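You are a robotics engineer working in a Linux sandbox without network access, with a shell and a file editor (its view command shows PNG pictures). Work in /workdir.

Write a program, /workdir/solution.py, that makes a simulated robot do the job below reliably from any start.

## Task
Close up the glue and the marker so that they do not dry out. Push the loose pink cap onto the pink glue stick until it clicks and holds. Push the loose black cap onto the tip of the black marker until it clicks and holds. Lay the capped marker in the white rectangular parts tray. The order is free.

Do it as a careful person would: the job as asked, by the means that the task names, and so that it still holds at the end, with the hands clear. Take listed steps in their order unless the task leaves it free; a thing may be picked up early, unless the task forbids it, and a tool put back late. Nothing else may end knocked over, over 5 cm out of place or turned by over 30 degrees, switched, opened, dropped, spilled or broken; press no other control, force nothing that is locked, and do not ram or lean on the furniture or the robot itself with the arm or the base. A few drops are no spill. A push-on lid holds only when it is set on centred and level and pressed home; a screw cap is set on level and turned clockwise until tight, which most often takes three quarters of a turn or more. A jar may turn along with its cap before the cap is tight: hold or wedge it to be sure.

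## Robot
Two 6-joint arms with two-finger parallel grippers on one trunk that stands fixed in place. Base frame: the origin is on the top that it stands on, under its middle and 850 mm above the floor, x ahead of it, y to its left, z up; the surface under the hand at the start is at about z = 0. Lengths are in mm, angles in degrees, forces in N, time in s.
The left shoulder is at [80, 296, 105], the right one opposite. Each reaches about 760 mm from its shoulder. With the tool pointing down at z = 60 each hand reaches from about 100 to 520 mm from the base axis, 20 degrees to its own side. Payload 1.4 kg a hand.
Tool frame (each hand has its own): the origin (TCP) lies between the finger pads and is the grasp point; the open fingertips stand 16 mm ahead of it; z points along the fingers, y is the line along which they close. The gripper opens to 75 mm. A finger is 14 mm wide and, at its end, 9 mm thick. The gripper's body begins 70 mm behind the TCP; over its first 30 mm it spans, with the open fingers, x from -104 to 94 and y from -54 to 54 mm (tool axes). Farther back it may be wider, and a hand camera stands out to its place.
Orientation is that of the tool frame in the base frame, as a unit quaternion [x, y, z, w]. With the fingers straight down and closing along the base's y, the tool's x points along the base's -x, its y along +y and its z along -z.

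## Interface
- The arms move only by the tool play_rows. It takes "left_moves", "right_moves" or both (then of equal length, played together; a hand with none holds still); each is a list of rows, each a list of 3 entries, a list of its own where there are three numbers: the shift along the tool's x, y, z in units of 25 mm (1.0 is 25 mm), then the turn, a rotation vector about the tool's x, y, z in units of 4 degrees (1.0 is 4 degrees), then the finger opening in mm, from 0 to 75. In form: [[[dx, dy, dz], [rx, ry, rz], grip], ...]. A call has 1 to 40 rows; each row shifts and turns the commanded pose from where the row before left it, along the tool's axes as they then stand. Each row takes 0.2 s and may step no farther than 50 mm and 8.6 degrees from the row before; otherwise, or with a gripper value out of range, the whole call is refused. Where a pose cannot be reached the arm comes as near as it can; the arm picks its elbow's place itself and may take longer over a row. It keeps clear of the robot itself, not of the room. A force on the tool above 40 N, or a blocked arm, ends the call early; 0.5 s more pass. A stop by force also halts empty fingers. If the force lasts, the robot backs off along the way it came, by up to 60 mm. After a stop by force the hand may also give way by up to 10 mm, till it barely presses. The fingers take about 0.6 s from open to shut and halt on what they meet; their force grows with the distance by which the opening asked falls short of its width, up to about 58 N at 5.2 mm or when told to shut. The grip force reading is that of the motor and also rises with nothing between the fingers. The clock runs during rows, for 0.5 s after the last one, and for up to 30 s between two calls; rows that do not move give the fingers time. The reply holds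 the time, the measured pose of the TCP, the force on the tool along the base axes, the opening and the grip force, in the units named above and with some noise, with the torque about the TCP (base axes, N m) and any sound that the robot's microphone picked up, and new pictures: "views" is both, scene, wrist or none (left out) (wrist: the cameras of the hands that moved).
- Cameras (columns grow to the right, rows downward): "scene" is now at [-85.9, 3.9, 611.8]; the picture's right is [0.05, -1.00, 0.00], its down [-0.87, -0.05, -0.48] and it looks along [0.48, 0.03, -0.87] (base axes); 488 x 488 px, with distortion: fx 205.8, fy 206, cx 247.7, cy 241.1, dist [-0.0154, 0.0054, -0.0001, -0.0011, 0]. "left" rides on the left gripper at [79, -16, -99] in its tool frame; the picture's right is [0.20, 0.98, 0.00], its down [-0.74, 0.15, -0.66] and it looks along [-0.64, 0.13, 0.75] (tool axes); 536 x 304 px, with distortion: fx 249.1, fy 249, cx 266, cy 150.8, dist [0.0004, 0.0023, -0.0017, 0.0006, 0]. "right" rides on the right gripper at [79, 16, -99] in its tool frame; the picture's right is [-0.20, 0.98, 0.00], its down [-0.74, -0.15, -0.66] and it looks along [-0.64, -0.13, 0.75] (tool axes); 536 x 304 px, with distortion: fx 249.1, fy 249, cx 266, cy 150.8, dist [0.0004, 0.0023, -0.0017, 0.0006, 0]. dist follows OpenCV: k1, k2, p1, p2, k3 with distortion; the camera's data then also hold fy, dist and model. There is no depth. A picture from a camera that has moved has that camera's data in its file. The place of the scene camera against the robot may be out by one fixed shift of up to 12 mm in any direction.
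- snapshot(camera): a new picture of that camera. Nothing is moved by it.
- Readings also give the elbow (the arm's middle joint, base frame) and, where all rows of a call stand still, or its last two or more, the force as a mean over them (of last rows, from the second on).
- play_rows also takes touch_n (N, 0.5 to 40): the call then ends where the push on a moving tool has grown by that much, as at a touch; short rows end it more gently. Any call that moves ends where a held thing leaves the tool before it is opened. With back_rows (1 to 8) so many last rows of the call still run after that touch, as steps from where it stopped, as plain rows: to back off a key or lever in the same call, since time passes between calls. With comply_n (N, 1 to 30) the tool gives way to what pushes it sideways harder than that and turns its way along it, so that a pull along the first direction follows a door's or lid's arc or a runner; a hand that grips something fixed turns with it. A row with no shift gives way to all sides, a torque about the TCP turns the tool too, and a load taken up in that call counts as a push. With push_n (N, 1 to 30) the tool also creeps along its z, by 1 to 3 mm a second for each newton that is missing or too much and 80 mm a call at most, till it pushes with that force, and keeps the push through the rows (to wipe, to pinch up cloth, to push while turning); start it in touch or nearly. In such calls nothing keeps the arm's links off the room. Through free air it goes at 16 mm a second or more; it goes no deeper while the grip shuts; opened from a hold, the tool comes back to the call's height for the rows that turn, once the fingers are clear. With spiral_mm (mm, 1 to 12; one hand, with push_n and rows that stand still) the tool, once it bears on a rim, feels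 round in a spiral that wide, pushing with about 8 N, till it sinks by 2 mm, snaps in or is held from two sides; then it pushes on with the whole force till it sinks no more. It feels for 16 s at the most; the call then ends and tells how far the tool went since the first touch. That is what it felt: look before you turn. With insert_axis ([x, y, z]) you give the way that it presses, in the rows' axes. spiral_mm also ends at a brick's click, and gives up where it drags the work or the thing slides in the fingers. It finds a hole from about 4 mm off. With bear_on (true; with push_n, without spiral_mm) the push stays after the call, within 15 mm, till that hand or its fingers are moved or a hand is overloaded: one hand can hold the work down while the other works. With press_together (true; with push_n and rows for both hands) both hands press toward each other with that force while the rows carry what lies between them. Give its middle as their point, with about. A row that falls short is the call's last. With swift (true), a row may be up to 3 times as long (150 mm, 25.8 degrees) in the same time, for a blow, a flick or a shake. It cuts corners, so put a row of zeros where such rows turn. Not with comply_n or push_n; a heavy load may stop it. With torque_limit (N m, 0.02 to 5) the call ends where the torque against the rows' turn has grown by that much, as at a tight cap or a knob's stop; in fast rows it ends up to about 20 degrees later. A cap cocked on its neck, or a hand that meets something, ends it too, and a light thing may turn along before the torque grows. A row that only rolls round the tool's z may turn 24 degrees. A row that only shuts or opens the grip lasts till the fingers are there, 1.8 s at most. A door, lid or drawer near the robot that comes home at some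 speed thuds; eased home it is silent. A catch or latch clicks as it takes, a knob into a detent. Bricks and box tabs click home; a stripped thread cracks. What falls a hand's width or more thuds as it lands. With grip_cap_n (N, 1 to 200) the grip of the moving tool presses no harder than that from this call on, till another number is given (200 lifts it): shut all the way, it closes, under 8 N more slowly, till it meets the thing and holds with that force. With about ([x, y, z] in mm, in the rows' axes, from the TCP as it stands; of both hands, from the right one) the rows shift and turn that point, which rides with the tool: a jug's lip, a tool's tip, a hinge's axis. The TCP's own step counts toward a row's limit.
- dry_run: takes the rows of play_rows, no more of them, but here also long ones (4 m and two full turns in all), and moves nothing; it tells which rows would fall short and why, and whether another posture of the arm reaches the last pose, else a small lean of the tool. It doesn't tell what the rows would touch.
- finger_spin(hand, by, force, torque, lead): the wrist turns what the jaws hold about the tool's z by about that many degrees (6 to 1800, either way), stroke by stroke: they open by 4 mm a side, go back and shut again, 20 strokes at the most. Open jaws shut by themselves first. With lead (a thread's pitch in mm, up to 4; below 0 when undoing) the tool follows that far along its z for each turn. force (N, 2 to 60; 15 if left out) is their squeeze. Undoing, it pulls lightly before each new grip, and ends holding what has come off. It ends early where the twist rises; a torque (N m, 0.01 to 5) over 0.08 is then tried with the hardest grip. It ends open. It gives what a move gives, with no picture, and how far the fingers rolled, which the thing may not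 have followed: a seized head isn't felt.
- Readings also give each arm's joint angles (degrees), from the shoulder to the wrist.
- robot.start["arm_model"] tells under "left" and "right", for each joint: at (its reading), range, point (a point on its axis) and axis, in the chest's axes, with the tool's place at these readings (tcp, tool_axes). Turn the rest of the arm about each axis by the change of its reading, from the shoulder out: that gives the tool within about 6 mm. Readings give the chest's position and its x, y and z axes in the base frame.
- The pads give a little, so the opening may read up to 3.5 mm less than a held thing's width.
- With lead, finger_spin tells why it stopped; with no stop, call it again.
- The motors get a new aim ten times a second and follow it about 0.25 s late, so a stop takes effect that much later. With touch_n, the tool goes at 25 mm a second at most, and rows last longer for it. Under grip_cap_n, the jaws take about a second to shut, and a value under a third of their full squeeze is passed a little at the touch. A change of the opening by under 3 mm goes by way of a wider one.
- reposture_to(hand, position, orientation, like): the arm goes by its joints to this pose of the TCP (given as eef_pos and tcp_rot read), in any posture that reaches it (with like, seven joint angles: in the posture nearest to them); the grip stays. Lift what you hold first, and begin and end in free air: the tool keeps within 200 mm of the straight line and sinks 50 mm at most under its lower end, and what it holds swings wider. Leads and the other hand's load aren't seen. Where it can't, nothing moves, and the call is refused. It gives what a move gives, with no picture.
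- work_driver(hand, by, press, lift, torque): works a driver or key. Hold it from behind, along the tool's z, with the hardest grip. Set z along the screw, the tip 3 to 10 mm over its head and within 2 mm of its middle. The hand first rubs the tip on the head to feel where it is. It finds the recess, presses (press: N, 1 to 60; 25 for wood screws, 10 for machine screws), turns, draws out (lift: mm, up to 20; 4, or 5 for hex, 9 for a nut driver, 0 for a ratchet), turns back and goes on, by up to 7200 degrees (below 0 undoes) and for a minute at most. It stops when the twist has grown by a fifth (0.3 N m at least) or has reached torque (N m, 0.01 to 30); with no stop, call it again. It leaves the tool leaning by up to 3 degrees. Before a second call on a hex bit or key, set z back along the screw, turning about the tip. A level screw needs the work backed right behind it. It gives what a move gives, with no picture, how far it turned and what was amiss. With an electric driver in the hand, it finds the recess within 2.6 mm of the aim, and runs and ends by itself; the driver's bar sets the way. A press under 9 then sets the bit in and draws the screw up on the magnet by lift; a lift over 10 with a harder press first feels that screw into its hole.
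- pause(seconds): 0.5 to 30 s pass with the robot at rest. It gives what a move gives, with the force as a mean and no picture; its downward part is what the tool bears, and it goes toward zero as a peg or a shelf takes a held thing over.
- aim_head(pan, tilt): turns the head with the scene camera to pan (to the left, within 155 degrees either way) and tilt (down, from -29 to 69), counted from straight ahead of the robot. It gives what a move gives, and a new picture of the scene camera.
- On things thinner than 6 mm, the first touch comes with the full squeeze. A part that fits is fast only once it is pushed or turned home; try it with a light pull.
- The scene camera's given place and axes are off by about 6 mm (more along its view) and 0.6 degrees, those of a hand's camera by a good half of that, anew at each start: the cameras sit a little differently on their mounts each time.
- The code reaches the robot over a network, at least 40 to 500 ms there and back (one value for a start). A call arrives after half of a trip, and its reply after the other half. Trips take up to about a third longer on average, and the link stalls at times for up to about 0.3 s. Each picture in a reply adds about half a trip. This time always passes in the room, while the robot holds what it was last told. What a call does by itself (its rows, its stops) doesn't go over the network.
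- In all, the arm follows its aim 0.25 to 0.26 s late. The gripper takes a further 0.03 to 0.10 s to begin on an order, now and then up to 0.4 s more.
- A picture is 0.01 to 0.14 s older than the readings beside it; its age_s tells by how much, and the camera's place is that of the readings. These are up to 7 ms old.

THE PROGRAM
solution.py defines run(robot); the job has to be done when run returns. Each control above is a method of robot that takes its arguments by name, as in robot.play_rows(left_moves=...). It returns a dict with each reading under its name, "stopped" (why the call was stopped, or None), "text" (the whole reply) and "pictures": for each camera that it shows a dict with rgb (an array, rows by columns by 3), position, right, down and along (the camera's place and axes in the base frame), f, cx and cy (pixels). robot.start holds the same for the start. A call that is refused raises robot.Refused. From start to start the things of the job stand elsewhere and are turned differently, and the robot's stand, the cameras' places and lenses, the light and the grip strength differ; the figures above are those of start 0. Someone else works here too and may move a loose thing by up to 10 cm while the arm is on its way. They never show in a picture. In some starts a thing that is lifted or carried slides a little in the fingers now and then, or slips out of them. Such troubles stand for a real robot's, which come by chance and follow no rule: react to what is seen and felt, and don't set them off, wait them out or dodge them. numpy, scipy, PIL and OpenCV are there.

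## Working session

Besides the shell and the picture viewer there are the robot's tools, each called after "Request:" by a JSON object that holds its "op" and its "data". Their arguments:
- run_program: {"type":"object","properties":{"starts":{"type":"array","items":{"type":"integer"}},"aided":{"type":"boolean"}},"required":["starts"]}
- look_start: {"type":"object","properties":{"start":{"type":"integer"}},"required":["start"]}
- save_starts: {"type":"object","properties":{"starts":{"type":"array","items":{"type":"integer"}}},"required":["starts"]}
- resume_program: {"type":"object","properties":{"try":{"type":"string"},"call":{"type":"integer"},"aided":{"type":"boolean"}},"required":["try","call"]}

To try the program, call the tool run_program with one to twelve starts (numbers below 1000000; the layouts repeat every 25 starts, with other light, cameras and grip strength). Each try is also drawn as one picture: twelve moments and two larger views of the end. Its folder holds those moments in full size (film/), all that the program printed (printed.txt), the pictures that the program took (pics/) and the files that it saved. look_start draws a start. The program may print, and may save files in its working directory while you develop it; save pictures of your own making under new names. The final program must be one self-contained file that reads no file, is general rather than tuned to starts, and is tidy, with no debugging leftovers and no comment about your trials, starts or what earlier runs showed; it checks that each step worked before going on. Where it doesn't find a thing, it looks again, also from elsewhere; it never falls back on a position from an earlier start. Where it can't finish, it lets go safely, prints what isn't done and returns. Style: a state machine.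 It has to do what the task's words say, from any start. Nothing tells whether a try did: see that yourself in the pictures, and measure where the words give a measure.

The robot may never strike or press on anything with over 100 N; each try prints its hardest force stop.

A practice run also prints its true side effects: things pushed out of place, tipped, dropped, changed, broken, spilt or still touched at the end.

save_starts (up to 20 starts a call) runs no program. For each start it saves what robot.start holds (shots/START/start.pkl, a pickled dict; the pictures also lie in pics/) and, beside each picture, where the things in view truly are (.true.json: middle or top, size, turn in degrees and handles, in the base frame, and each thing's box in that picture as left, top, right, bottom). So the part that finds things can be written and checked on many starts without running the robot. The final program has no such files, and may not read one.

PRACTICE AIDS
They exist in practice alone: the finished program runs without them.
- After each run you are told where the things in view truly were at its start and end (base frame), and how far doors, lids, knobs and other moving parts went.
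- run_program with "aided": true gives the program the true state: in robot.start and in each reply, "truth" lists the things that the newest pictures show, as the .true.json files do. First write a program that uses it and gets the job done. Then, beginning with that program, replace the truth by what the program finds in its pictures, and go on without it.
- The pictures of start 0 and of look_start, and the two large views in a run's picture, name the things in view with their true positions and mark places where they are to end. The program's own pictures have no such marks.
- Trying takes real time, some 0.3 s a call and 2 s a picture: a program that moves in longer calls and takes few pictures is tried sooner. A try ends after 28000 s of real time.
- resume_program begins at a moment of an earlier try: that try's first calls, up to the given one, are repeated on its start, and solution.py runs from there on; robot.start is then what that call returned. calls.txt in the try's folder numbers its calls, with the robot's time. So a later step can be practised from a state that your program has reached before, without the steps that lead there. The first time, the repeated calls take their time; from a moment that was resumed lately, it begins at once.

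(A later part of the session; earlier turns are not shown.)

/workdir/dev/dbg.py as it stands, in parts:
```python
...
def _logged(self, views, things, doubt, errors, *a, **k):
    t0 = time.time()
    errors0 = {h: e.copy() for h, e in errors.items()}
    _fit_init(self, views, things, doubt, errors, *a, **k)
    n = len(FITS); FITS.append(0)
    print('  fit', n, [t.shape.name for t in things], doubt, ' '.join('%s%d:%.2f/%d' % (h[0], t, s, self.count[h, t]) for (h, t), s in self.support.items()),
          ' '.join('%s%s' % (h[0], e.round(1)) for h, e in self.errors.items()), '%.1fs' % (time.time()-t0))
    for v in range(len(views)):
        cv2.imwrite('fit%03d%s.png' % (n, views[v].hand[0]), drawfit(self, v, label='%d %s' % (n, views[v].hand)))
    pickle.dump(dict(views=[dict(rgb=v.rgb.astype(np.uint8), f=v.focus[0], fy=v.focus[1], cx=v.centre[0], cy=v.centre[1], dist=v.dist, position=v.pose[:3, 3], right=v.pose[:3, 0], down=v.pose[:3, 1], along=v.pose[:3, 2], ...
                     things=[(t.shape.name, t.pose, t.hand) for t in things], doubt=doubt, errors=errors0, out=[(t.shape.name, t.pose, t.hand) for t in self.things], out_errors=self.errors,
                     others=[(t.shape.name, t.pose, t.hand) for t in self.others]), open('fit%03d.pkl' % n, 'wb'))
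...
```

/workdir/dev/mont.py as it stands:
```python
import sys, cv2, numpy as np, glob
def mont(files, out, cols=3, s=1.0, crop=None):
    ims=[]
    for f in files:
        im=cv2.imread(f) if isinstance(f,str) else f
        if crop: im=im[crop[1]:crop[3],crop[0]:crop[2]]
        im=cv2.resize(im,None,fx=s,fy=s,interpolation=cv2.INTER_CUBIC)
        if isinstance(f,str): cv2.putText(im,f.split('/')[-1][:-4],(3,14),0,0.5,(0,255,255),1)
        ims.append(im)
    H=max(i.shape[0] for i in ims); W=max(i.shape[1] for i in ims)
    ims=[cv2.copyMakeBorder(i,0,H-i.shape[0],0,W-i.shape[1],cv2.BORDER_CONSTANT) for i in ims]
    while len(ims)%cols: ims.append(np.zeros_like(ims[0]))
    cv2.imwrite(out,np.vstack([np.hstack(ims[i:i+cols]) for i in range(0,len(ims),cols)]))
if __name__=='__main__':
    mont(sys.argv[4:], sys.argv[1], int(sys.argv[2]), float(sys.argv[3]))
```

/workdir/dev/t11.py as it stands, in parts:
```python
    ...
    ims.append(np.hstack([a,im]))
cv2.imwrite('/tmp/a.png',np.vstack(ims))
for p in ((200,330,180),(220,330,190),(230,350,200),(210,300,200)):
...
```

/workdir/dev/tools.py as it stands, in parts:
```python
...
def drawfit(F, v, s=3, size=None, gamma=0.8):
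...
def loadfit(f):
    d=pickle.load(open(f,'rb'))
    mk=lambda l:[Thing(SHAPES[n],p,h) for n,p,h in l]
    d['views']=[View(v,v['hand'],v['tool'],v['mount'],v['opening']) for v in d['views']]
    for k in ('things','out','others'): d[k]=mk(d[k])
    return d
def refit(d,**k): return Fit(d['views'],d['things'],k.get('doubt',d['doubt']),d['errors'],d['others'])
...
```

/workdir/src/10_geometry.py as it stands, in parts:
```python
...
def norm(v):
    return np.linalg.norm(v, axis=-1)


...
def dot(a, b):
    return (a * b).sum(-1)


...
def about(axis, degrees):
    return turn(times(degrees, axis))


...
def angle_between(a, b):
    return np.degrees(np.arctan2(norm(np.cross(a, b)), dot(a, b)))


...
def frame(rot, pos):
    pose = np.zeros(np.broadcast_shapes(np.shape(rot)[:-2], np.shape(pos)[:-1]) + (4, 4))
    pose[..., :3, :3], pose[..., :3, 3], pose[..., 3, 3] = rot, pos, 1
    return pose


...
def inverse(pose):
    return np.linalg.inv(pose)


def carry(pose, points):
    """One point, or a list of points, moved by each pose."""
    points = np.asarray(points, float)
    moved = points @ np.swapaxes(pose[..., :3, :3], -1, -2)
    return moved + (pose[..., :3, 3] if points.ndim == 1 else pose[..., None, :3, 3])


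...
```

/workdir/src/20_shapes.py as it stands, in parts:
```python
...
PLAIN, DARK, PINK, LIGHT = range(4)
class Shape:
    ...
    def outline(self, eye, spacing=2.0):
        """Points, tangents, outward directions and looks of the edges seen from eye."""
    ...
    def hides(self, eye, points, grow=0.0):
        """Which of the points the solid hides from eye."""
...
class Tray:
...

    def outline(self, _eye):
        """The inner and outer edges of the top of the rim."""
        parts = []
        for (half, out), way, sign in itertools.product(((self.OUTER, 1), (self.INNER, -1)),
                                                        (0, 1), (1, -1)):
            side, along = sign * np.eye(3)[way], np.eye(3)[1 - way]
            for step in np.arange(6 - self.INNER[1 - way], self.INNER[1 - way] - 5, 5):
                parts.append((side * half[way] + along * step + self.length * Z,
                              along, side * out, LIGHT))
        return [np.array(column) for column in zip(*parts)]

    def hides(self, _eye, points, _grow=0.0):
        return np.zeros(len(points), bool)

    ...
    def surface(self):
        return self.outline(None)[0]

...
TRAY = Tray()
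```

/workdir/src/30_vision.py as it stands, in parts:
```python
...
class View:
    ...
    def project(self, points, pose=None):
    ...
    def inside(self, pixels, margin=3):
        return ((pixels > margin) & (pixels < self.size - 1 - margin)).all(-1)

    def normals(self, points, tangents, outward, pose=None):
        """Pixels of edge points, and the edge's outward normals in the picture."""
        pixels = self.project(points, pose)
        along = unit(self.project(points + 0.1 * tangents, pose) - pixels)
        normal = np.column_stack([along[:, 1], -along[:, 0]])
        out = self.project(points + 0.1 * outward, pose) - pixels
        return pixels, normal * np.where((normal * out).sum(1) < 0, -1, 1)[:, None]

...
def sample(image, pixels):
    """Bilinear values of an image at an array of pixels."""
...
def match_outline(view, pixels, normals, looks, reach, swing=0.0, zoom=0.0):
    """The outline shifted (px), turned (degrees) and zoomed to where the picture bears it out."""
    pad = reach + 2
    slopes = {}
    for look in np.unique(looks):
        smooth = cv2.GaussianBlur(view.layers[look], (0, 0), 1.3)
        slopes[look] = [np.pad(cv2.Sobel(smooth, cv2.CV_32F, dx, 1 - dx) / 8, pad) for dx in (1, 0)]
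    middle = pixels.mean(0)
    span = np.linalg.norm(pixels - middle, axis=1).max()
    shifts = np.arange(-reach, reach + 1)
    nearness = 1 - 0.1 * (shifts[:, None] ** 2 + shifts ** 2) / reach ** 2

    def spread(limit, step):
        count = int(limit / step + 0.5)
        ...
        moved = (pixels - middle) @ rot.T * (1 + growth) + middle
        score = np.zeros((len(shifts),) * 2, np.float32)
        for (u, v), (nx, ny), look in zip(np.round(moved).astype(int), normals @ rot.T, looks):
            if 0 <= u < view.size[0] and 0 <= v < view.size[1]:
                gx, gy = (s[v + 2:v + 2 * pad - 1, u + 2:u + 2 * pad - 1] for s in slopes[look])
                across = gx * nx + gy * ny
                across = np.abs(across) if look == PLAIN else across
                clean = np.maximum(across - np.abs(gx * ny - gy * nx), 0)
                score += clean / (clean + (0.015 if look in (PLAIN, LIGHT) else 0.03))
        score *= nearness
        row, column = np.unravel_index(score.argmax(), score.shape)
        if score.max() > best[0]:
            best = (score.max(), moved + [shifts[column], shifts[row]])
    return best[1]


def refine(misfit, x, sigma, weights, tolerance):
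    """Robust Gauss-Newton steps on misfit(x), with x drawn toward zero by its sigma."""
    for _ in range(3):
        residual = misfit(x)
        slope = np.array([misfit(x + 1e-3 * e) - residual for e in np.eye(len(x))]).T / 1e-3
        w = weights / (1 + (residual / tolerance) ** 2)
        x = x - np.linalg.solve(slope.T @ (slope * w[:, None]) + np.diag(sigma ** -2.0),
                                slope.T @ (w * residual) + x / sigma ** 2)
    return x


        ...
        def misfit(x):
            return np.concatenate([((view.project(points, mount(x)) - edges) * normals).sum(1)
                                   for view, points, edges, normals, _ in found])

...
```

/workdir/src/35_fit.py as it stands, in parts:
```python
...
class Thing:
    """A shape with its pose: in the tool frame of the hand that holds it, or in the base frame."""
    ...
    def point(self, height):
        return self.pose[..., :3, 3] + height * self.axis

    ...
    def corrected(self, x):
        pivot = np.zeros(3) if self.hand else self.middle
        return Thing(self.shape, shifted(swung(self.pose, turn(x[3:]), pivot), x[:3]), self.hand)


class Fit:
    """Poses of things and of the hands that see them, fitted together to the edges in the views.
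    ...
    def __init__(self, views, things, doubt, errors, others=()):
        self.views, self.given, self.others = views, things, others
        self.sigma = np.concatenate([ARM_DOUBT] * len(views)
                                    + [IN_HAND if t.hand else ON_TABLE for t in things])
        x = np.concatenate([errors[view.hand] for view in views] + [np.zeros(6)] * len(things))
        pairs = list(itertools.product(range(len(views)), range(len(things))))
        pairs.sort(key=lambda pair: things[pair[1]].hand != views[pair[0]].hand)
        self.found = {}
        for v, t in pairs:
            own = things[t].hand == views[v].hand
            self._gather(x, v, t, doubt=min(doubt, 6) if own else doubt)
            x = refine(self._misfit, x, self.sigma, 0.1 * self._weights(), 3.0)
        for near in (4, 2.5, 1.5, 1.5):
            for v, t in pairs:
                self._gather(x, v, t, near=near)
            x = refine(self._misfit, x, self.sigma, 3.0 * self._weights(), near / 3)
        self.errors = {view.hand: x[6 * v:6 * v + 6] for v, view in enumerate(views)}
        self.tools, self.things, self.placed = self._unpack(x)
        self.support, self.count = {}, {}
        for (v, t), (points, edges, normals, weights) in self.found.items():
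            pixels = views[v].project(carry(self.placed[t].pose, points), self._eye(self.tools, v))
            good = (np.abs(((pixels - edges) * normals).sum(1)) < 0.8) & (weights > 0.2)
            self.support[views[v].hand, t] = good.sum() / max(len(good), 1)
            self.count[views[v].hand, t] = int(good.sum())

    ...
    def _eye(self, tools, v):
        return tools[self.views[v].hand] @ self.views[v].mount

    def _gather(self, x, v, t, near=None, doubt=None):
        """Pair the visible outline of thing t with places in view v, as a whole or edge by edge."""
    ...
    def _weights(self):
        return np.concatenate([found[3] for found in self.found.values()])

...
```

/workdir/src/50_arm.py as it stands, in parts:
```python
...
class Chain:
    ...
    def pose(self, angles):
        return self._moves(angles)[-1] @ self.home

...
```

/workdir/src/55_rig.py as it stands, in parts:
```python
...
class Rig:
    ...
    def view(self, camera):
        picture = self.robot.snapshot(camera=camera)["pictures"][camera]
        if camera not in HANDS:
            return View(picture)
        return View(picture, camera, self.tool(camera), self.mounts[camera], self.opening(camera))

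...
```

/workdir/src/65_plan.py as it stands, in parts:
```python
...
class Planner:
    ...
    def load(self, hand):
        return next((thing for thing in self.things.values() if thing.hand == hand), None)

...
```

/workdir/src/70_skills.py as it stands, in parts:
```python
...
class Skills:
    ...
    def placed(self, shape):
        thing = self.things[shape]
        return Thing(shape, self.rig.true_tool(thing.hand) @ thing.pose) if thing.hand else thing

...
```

View /workdir/runs/015_start20/film.png

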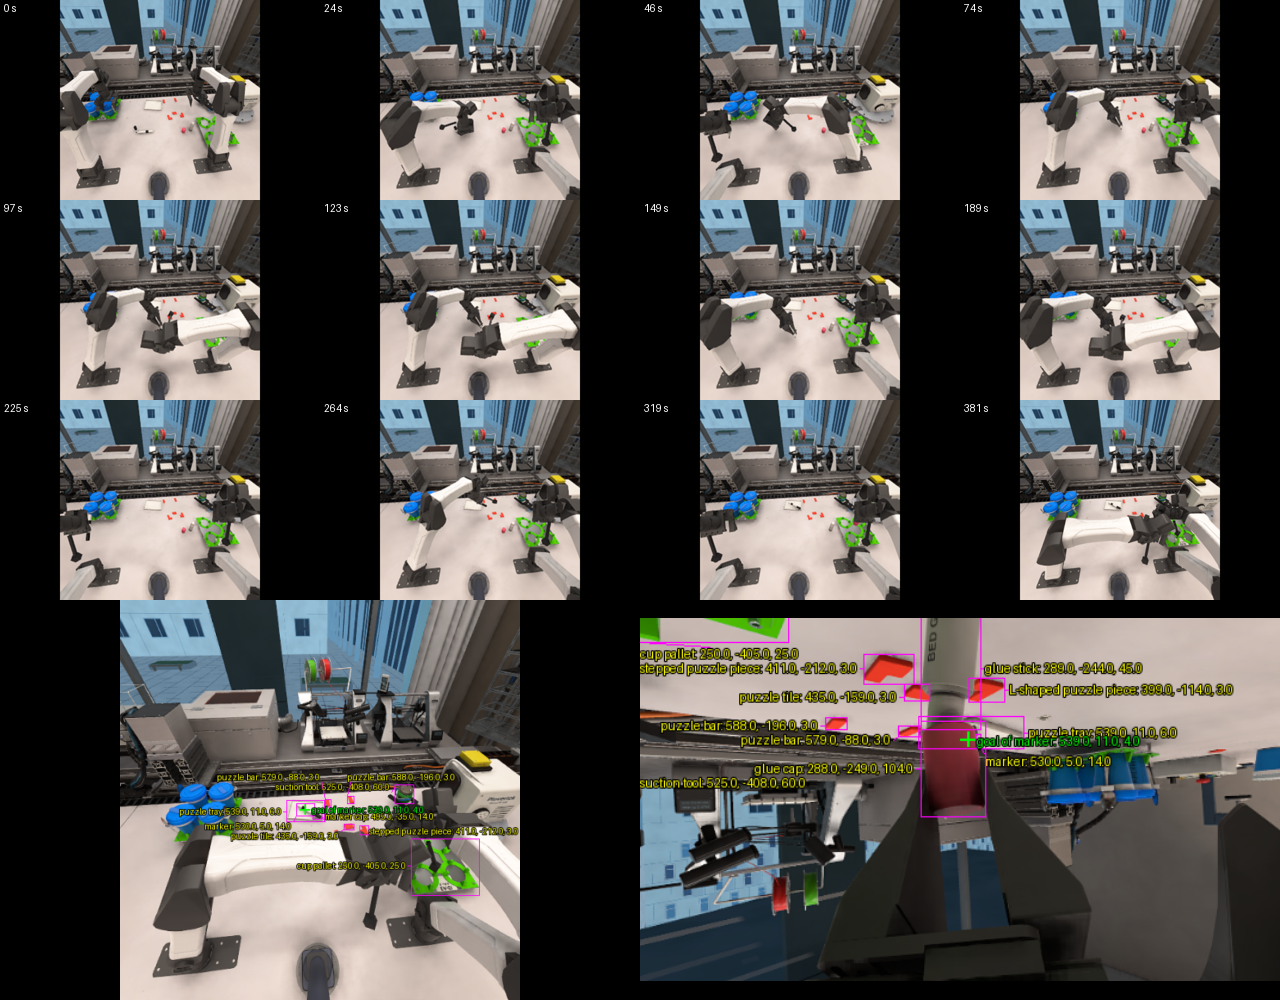

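```bash
cd /workdir && cat > dev/ed.py <<'EOF'
def sub(f,a,b,n=1):
    f='/workdir/'+f; s=open(f).read(); assert s.count(a)>=1,(f,a); assert n==0 or s.count(a)==n,(f,a,s.count(a)); open(f,'w').write(s.replace(a,b))
def cut(f,a,b,new):
    f='/workdir/'+f; s=open(f).read(); i=s.index(a); j=s.index(b,i) if b else len(s); open(f,'w').write(s[:i]+new+s[j:])
EOF
cd dev && python - <<'EOF'
from ed import *
sub('src/30_vision.py','''def refine(misfit, x, sigma, weights, tolerance):
    """Robust Gauss-Newton steps on misfit(x), with x drawn toward zero by its sigma."""''','''def refine(misfit, x, sigma, weights, tolerance, expected=0.0):
    """Robust Gauss-Newton steps on misfit(x), with x drawn to what is expected by its sigma."""''')
sub('src/30_vision.py','+ x / sigma ** 2)','+ (x - expected) / sigma ** 2)')
sub('src/35_fit.py','''        self.found = {}
        for v, t in pairs:''','''        self.found, start = {}, x
        for v, t in pairs:''')
sub('src/35_fit.py','0.1 * self._weights(), 3.0)','0.1 * self._weights(), 3.0, start)')
EOF
cat > rf.py <<'EOF'
# refit: python rf.py RUN n n n [d=doubt]  -> /tmp/a.png
from tools import *
run=glob.glob(f'/workdir/runs/{sys.argv[1]}*')[0]; k={}; ims=[]
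for a in sys.argv[2:]:
    if a.startswith('d='): k['doubt']=float(a[2:]); continue
    d=loadfit(f'{run}/fit{int(a):03d}.pkl'); F=refit(d,**k)
    o=' '.join('%s%d:%.2f/%d'%(h[0],t,s,F.count[h,t]) for (h,t),s in F.support.items())+' '+' '.join('%s%s'%(h[0],e.round(1)) for h,e in F.errors.items())
    if len(F.views)==2: c,b=F.placed[:2]; o+=f' mouth {carry(inverse(b.pose),c.point(0)).round(1)} {angle_between(c.axis,b.axis):.1f}'
    print(a,o)
    for v in range(len(F.views)):
        im=drawfit(F,v,2,(230,200)); cv2.putText(im,f'{a} {F.views[v].hand}',(3,14),0,.5,(0,255,255)); ims.append(im)
while len(ims)%3 and len(ims)>3: ims.append(0*ims[0])
cv2.imwrite('/tmp/a.png',np.vstack([np.hstack(ims[i:i+3]) for i in range(0,len(ims),3)]))
EOF
python rf.py 015 11 42 30 32
```

```text
11 l1:0.80/70 r0:1.00/23 l0:1.00/17 r1:0.85/45 l[-2.5 -1.9 -4.8 -0.3 -0.9 -0.5] r[2.5 1.9 4.8 0.5 0.  0.7] mouth [  0.3   0.5 132.4] 1.7
42 r0:0.71/30 l0:0.89/33 l1:0.78/105 r1:0.86/54 l[-8.2 -8.   1.5  0.4  0.5 -1.5] r[-4.6  0.2 -1.  -0.7 -1.6  0.3] mouth [ 0.1 -1.8 98.4] 0.8
30 l1:0.83/83 l0:0.78/105 l[-16.3  -5.9  18.6  -0.4   6.2  -0.5]
32 l1:0.81/81 l0:0.61/80 l[-10.4  -6.3  13.4  -1.5   5.5  -0.4]
```

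View /tmp/a.png

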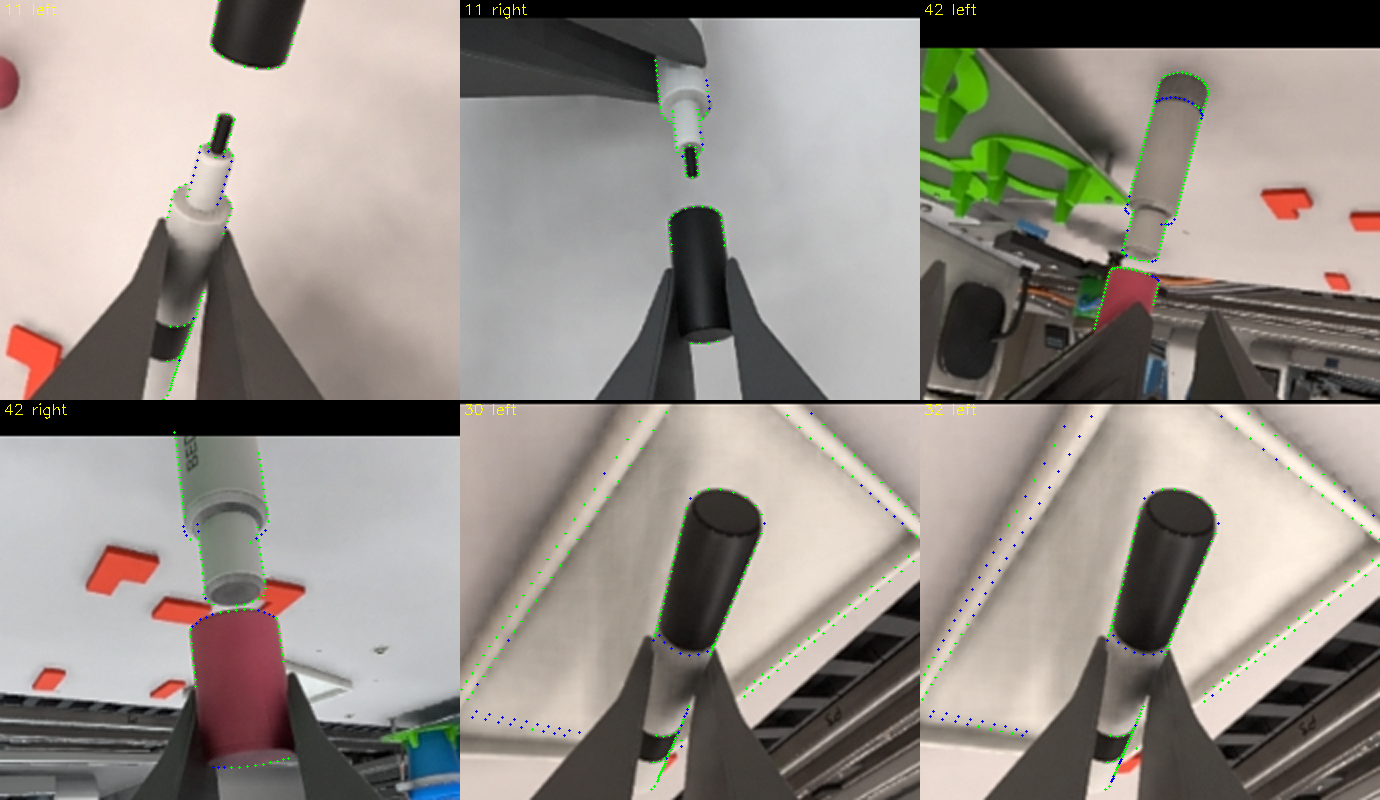

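```bash
cd /workdir/dev && cat > t14.py <<'EOF'
from tools import *
ims=[]
for n in (29,35):
    d=loadfit(f'/workdir/runs/015_start20/fit{n:03d}.pkl'); F=refit(d); print(F.errors, F.support)
    a=drawfit(F,0,3,(300,260)); 
    v=F.views[0]; P=np.vstack([v.project(carry(F.placed[t].pose,f[0]),F._eye(F.tools,0)) for (vv,t),f in F.found.items()]); c=(P.min(0)+P.max(0))/2
    ims.append(a)
cv2.imwrite('/tmp/a.png',np.hstack(ims))
EOF
python t14.py; python -c "
import json
for x in json.load(open('/workdir/shots/20/pics/000_scene.true.json'))['things']:
    if 'tray' in x['name']: print(x)"
```

```text
{'left': array([-13.27,  -9.95,  21.8 ,  -1.51,   3.42,  -1.66])} {('left', 1): np.float64(0.8118811881188119), ('left', 0): np.float64(0.8936170212765957)}
{'left': array([ 8.84, -0.68, -9.3 , -0.34,  2.08, -0.32])} {('left', 0): np.float64(0.5523255813953488), ('left', 1): np.float64(0.592391304347826)}
{'name': 'piece tray', 'top': [539.0, 11.0, 4.0], 'size': [142.0, 102.0], 'yaw': 80.0}
```

View /tmp/a.png

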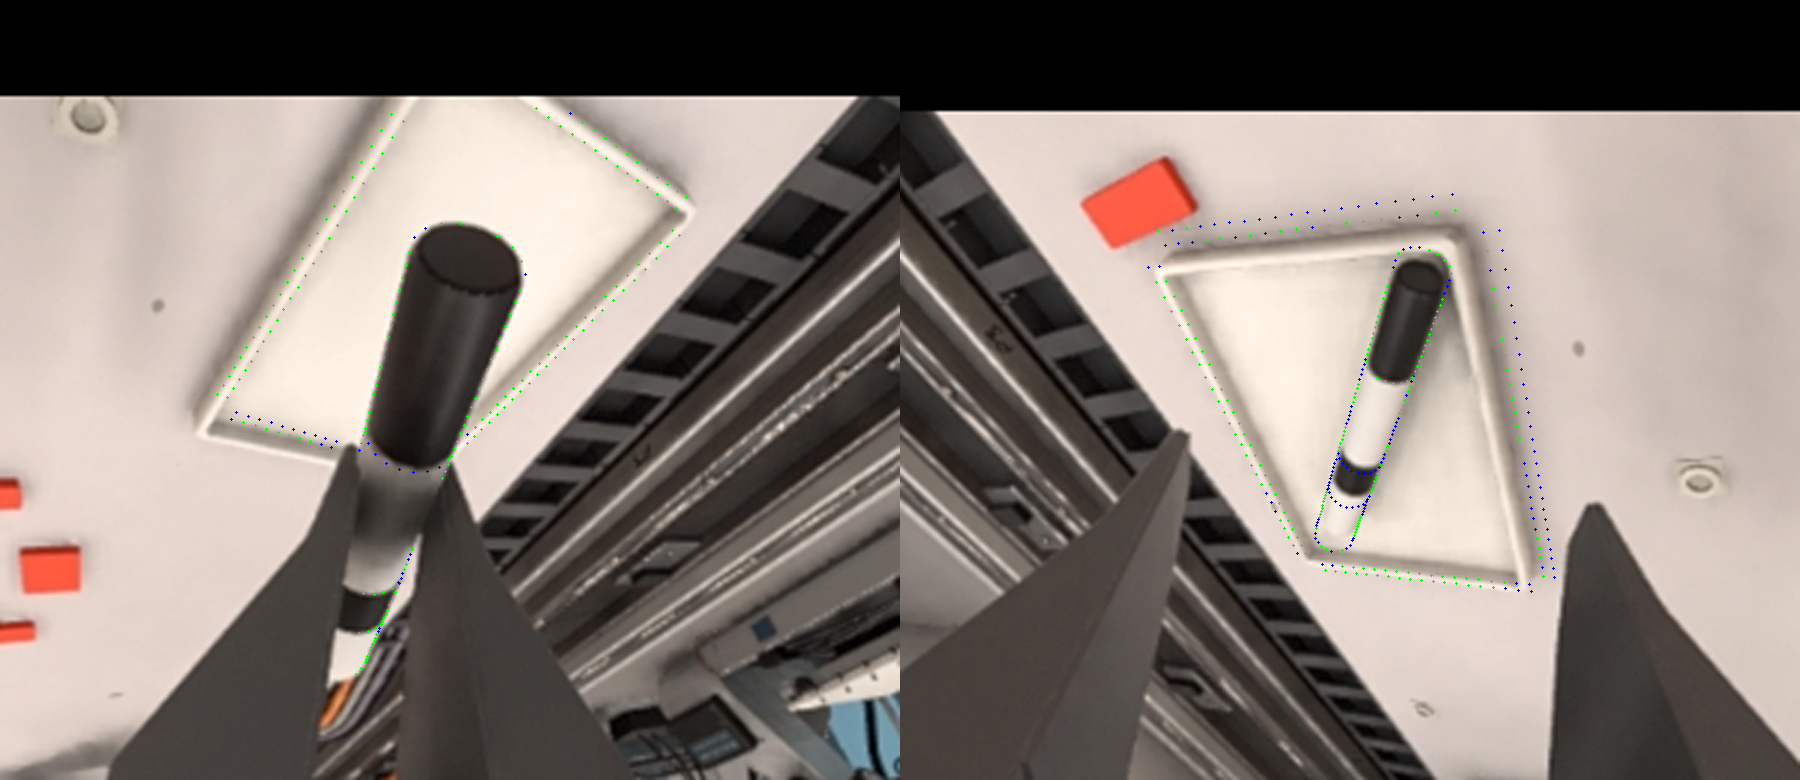

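```bash
cd /workdir/dev && python - <<'EOF'
from ed import *
cut('src/20_shapes.py','    def outline(self, _eye):','    def hides(self, _eye','''    def outline(self, eye):
        """The edges of the rim's top, and of the floor where a wall shows its inner face."""
        parts = []
        for way, sign in itertools.product((0, 1), (1, -1)):
            side, along, half = sign * np.eye(3)[way], np.eye(3)[1 - way], self.INNER[way]
            edges = [(half, self.length, -1), (self.OUTER[way], self.length, 1)]
            if eye @ side < half - 20:
                edges.append((half, self.FLOOR, 1))
            steps = np.arange(10 - self.INNER[1 - way], self.INNER[1 - way] - 9, 5)
            parts += [(side * reach + along * step + height * Z, along, side * out, LIGHT)
                      for reach, height, out in edges for step in steps]
        return [np.array(column) for column in zip(*parts)]

''')
sub('src/20_shapes.py','self.outline(None)[0]','self.outline(Z)[0]')
cut('src/35_fit.py','''        for v, t in pairs:
            own''','        for near in','''        for rough, (v, t) in itertools.product((doubt, 6) if doubt > 6 else (doubt,), pairs):
            own = things[t].hand == views[v].hand
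            self._gather(x, v, t, doubt=min(rough, 6) if own else rough)
            x = refine(self._misfit, x, self.sigma, 0.1 * self._weights(), 3.0, start)
''')
EOF
sed -i 's/for n in (29,35):/for n in (29,31,33,35):/; s/drawfit(F,0,3,(300,260))/drawfit(F,0,2,(300,260))/; s/np.hstack(ims)/np.vstack([np.hstack(ims[:2]),np.hstack(ims[2:])])/' t14.py; python t14.py
```

```text
{'left': array([-13.46,  -9.5 ,  21.08,  -1.82,   3.22,  -1.66])} {('left', 1): np.float64(0.8118811881188119), ('left', 0): np.float64(0.7926829268292683)}
{'left': array([-9.41, -8.13, 18.7 , -2.62,  3.04, -1.19])} {('left', 1): np.float64(0.8712871287128713), ('left', 0): np.float64(0.7810650887573964)}
{'left': array([-12.45,  -6.58,  -0.37,  -1.21,  -1.01,  -0.02])} {('left', 1): np.float64(0.87), ('left', 0): np.float64(0.8581560283687943)}
{'left': array([  8.72,   0.  , -11.38,  -0.22,   1.49,  -0.23])} {('left', 0): np.float64(0.5), ('left', 1): np.float64(0.7033492822966507)}
```

View /tmp/a.png

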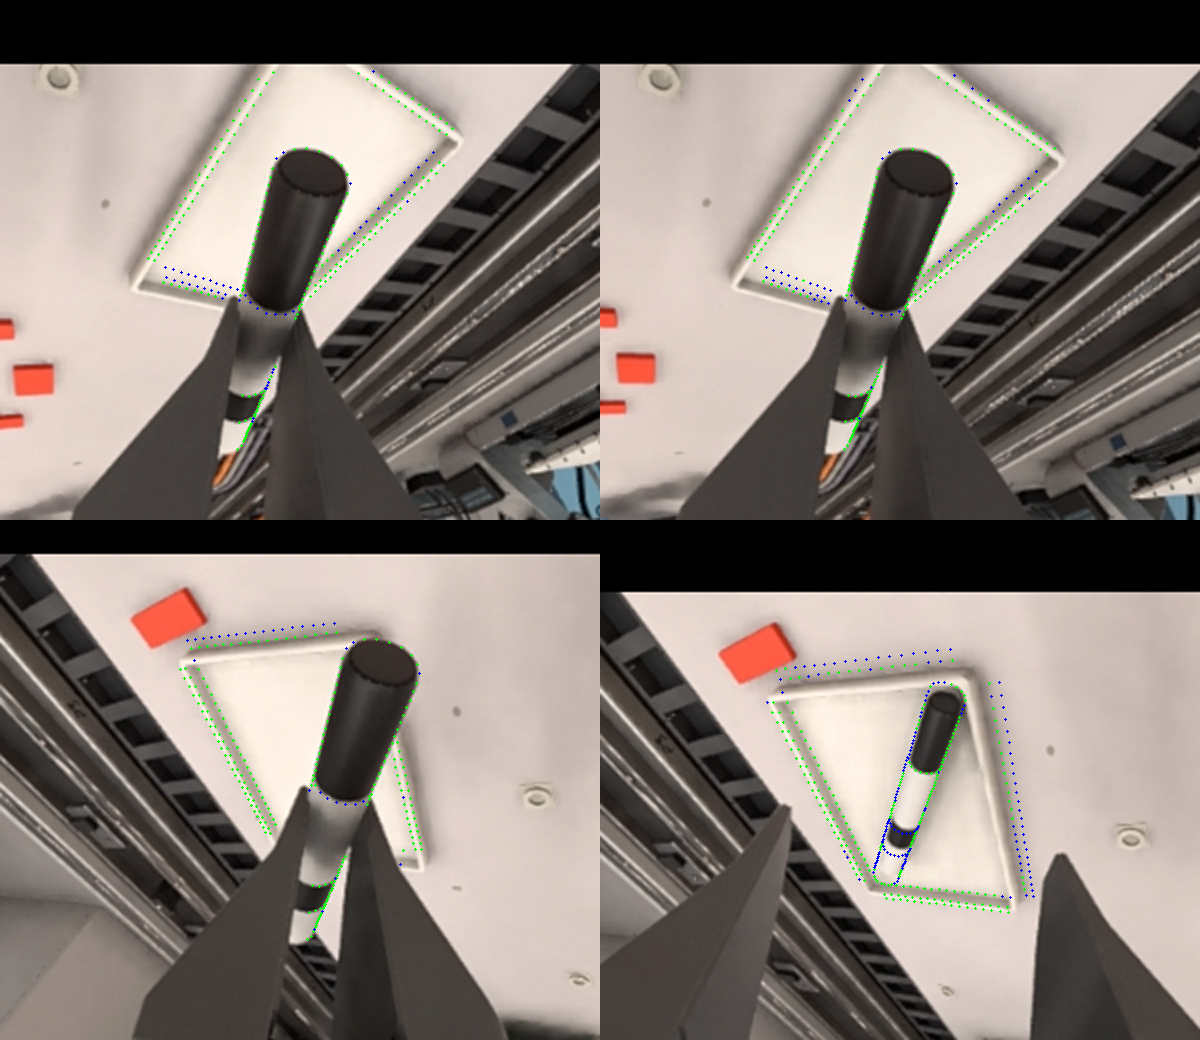

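```bash
cd /workdir/dev && cat > t15.py <<'EOF'
from tools import *
import itertools
ims=[]
for n in (29,33,35,30):
    d=loadfit(f'/workdir/runs/015_start20/fit{n:03d}.pkl'); v=d['views'][0]
    tray=[t for t in d['things'] if t.shape is TRAY][0]; oth=[t for t in d['things'] if t.shape is not TRAY][0]
    eye=v.pose; le=carry(inverse(tray.pose),eye[:3,3]); pts,tan,out,lk=TRAY.outline(le)
    W=carry(tray.pose,pts); px,nr=v.normals(W,tan@tray.pose[:3,:3].T,out@tray.pose[:3,:3].T)
    g=v.layers[LIGHT]; t0=time.time()
    sm=cv2.GaussianBlur(g,(0,0),1.0)-cv2.GaussianBlur(g,(0,0),4)
    G=np.dstack([cv2.Sobel(sm,cv2.CV_32F,dx,1-dx)/8 for dx in (1,0)])
    H=np.array(list(itertools.product(np.arange(-30,31,2),np.arange(-30,31,2),(-8,-4,0,4,8),np.arange(-6,6.1,1.5))))
    poses=frame(about(Z,H[:,3])@tray.pose[:3,:3],tray.pose[:3,3]+H[:,:3])
    p=v.project(carry(poses,pts)); s=sample(G,p); a=dot(s,nr); b=np.abs(s[...,0]*nr[:,1]-s[...,1]*nr[:,0])
    c=(a-b).clip(0)*v.inside(p); sc=(c/(c+.01)).mean(1)
    o=np.argsort(-sc); print(n,time.time()-t0,[(H[i].tolist(),round(float(sc[i]),2)) for i in o[:4]])
    e={'left':np.r_[-H[o[0],:3],0,0,0]}; t2=tray.corrected(np.r_[0,0,0,0,0,H[o[0],3]])
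    F=Fit(d['views'],[t2]+([oth] if oth.hand else []),2,e,[]); print(F.errors,F.support)
    ims.append(drawfit(F,0,2,(300,260)))
cv2.imwrite('/tmp/a.png',np.vstack([np.hstack(ims[:2]),np.hstack(ims[2:])]))
EOF
python t15.py
```

```text
29 4.81917405128479 [([18.0, 20.0, -8.0, 4.5], 0.65), ([18.0, 20.0, -8.0, 3.0], 0.64), ([18.0, 20.0, -8.0, 6.0], 0.6), ([18.0, 22.0, -8.0, 3.0], 0.58)]
{'left': array([-14.9 , -13.2 ,   4.21,  -1.28,  -1.22,  -1.64])} {('left', 1): np.float64(0.8217821782178217), ('left', 0): np.float64(0.968944099378882)}
33 4.259882688522339 [([14.0, 18.0, 0.0, 0.0], 0.56), ([14.0, 18.0, 0.0, 1.5], 0.54), ([18.0, 20.0, -4.0, 0.0], 0.53), ([18.0, 20.0, -4.0, 1.5], 0.53)]
{'left': array([-13.61, -13.15,   2.08,  -1.02,  -0.37,  -0.45])} {('left', 1): np.float64(0.87), ('left', 0): np.float64(0.9714285714285714)}
35 3.813204765319824 [([12.0, 16.0, 0.0, 0.0], 0.75), ([10.0, 14.0, 4.0, 0.0], 0.75), ([12.0, 16.0, 0.0, 1.5], 0.74), ([10.0, 14.0, 4.0, 1.5], 0.72)]
{'left': array([-11.17, -11.24,   1.84,  -1.09,  -0.16,  -0.41])} {('left', 0): np.float64(0.9761904761904762)}
30 3.9783215522766113 [([16.0, 10.0, -4.0, 1.5], 0.5), ([16.0, 10.0, -4.0, 0.0], 0.49), ([14.0, 10.0, -4.0, 0.0], 0.48), ([14.0, 10.0, -4.0, 1.5], 0.47)]
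{'left': array([-11.39,  -7.96,   2.29,  -0.79,  -0.79,  -0.26])} {('left', 1): np.float64(0.83), ('left', 0): np.float64(0.7162162162162162)}
```

View /tmp/a.png

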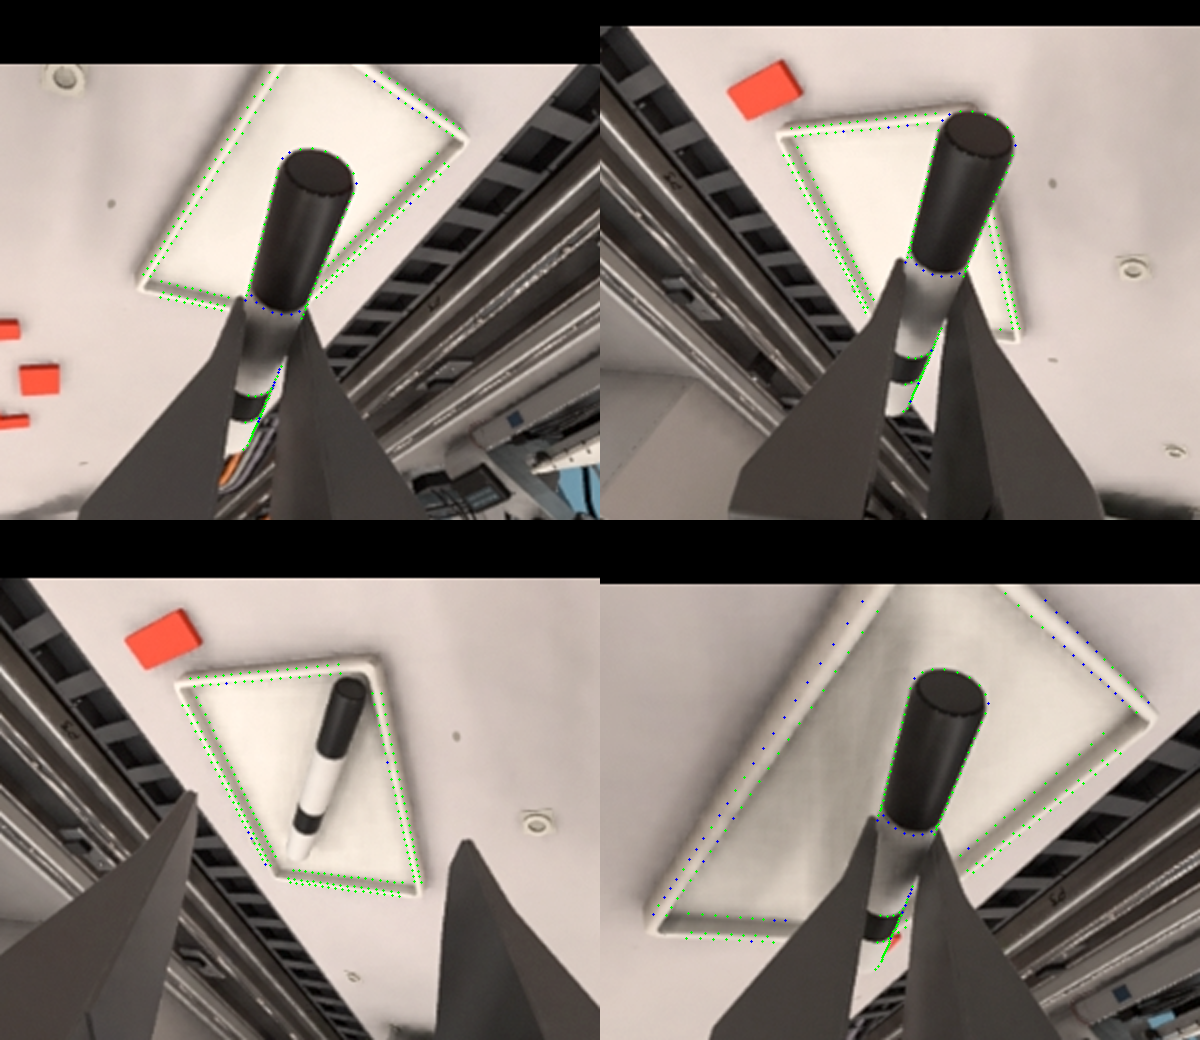

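```bash
cd /workdir/dev && cat > bench.py <<'EOF'
# perturbation benchmark of first looks: python bench.py make RUN n.. | python bench.py
from tools import *
import os
def rel(F,i): # thing in the last view's tool frame
    return carry(inverse(F.tools[F.views[-1].hand]),F.placed[i].middle)
B='/workdir/dev/bench.pkl'; cases=pickle.load(open(B,'rb')) if os.path.exists(B) else {}
def perturbed(d,rng,errs,things,s=1.):
    e={h:errs[h]+s*np.r_[rng.uniform(-17,17,2),rng.uniform(-6,6),rng.uniform(-2.5,2.5,3)]*(1 if len(d['views'])==1 else .6) for h in errs}
    th=[t if t.hand or (t.upright and t.shape is not TRAY) else t.corrected(np.r_[0,0,0,0,0,rng.uniform(-4,4)]) for t in things]
    return Fit(d['views'],th,30 if len(d['views'])==1 else 25,e,d['others'])
if len(sys.argv)>1 and sys.argv[1]=='make':
    run=glob.glob(f'/workdir/runs/{sys.argv[2]}*')[0]
    for n in sys.argv[3:]:
        f=f'{run}/fit{int(n):03d}.pkl'; d=loadfit(f); rng=np.random.default_rng(0); sc=lambda F:sum(F.count.values())
        best=refit(d)
        for i in range(8): best=max(best,perturbed(d,rng,best.errors,best.things,.6),key=sc)
        cases[f]=(best.errors,[t.pose for t in best.things],[rel(best,i) for i in range(len(best.things))]); print(f,best.support,best.errors)
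    pickle.dump(cases,open(B,'wb'))
else:
    tot=0;N=0;t0=time.time()
    for f,(errs,poses,rels) in cases.items():
        d=loadfit(f); rng=np.random.default_rng(1); things=[Thing(t.shape,p,t.hand) for t,p in zip(d['things'],poses)]; o=[]
        for i in range(8):
            F=perturbed(d,rng,errs,things); e=max(norm(rel(F,j)-r) for j,r in enumerate(rels)); o.append(f'{e:4.1f}'); tot+=e<3; N+=1
        print(f[14:17],f[-7:-4],things[0].shape.name[:6].ljust(6),len(d['views']),' '.join(o),flush=True)
    print(tot,'of',N,round(time.time()-t0))
EOF
export OMP_NUM_THREADS=1; python bench.py make 015 0 5 10 20 29 31 33 36 41 | cut -c1-220; python bench.py
```

```text
/workdir/runs/015_start20/fit000.pkl {('left', 0): np.float64(0.8544303797468354)} {'left': array([-5.12, -8.31,  5.18, -2.09,  0.63, -0.34])}
/workdir/runs/015_start20/fit005.pkl {('right', 0): np.float64(1.0)} {'right': array([-2.75, -3.52,  4.12, -2.66, -1.61,  0.13])}
/workdir/runs/015_start20/fit010.pkl {('left', 1): np.float64(0.7790697674418605), ('right', 0): np.float64(1.0), ('left', 0): np.float64(0.0), ('right', 1): np.float64(0.8148148148148148)} {'left': array([-3.06, -2.14, 
/workdir/runs/015_start20/fit020.pkl {('left', 1): np.float64(0.8045977011494253), ('right', 0): np.float64(1.0), ('left', 0): np.float64(1.0), ('right', 1): np.float64(0.7735849056603774)} {'left': array([-2.45, -2.66, 
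/workdir/runs/015_start20/fit029.pkl {('left', 1): np.float64(0.8118811881188119), ('left', 0): np.float64(0.9813664596273292)} {'left': array([-6.56, -6.36,  4.21, -1.25, -1.23, -1.  ])}
/workdir/runs/015_start20/fit031.pkl {('left', 1): np.float64(0.8712871287128713), ('left', 0): np.float64(0.9401197604790419)} {'left': array([-10.35, -11.37,   4.2 ,  -1.28,  -1.53,  -1.5 ])}
/workdir/runs/015_start20/fit033.pkl {('left', 1): np.float64(0.88), ('left', 0): np.float64(0.9714285714285714)} {'left': array([-10.99, -11.97,   2.13,  -1.01,  -0.34,  -0.37])}
/workdir/runs/015_start20/fit036.pkl {('right', 0): np.float64(1.0)} {'right': array([-1.87,  4.2 ,  9.25,  1.1 , -1.6 , -0.03])}
/workdir/runs/015_start20/fit041.pkl {('right', 0): np.float64(0.8780487804878049), ('left', 0): np.float64(1.0), ('left', 1): np.float64(0.8074074074074075), ('right', 1): np.float64(0.8709677419354839)} {'left': array(
015 000 marker 1  7.7  7.9  0.0  7.7  7.6  0.0  0.0  7.8
015 005 black  1  0.1  0.1  0.1  0.1  0.1  0.1  0.1  0.1
015 010 black  2  0.8  0.7  0.8 15.5  1.6  1.2  2.0  2.0
015 020 black  2  0.0  0.0  0.0  0.0  0.0  0.0  0.0  0.0
015 029 tray   1  7.6  0.0  0.0  0.1  0.1 29.1  0.1  0.1
015 031 tray   1  7.1  0.1  0.0  0.1  0.0  0.0  0.1  0.0
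015 033 tray   1 12.2  0.0  0.0  0.0 10.3  0.0  0.0  0.0
015 036 pink c 1  0.0  0.1  0.1  0.0  0.1  0.0  0.0  0.0
015 041 pink c 2  0.2  0.4  0.2  0.7  0.1  2.2  0.2  0.6
61 of 72 67
```

```bash
cd /workdir/dev && python - <<'EOF'
from ed import *
sub('src/30_vision.py','smooth = cv2.GaussianBlur(view.layers[look], (0, 0), 1.3)','smooth = np.subtract(*(cv2.GaussianBlur(view.layers[look], (0, 0), blur) for blur in (1.2, 4)))')
sub('src/30_vision.py','(0.015 if look in (PLAIN, LIGHT) else 0.03)','(0.012 if look in (PLAIN, LIGHT) else 0.025)')
EOF
export OMP_NUM_THREADS=1; python bench.py; sed -i 's/(doubt, 6) if doubt > 6/(doubt, 12, 5) if doubt > 12/' ../src/35_fit.py; python bench.py; python rf.py 015 0 1 2
```

```text
015 000 marker 1  0.0  0.0  0.0  7.7  0.0  0.0  0.0  0.0
015 005 black  1  0.1  0.1  0.1  0.1  0.1  0.1  0.1  0.1
015 010 black  2  1.0  2.0  0.8 49.3  2.1  1.2  1.9  2.0
015 020 black  2  0.0  0.0  0.0  0.0  0.0  0.0  0.0  0.0
015 029 tray   1  7.6  0.0  0.0  0.0  0.1  0.0  0.0  0.0
015 031 tray   1  7.2  0.1  0.1 10.9  0.0  0.0  0.1  0.0
015 033 tray   1 12.3  0.0  0.0  0.0 10.5  0.0  0.0  0.0
015 036 pink c 1  0.0  0.1  0.1  0.0  0.1  0.0  0.0  0.0
015 041 pink c 2  0.1  0.0  0.2  0.0  2.2  0.2  0.0  0.1
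65 of 72 68
015 000 marker 1  0.0  0.0  0.0  7.8  1.4  0.0  0.0  0.0
015 005 black  1  0.1  0.1  0.1  0.1  0.1  0.1  0.1  0.1
015 010 black  2  2.1  2.0  0.8 51.2  1.9  2.0  4.7  2.2
015 020 black  2  0.0  0.0  0.0  0.0  0.0  0.0  0.0  0.0
015 029 tray   1  0.1  0.0  0.0  0.0  0.0  0.0  0.0  0.0
015 031 tray   1  0.1  0.1  0.1  0.1  0.0 13.2  0.0  0.0
015 033 tray   1  0.0  0.0  0.0  0.0 10.5  0.0  0.0  0.0
015 036 pink c 1  0.0  0.0  0.0  0.0  0.0  0.0  0.0  0.0
015 041 pink c 2  0.0  0.0  0.2  0.0  2.2  0.0  0.1  0.1
67 of 72 80
0 l0:0.82/129 l[-6.4 -5.2 10.4 -2.3  0.7 -0.7]
1 l0:0.81/128 l[ -7.5 -10.1  -2.   -4.4   0.1  -0.2]
2 l0:0.80/126 l[-5.9 -8.9 -3.5 -4.9 -0.1 -0.1]
```

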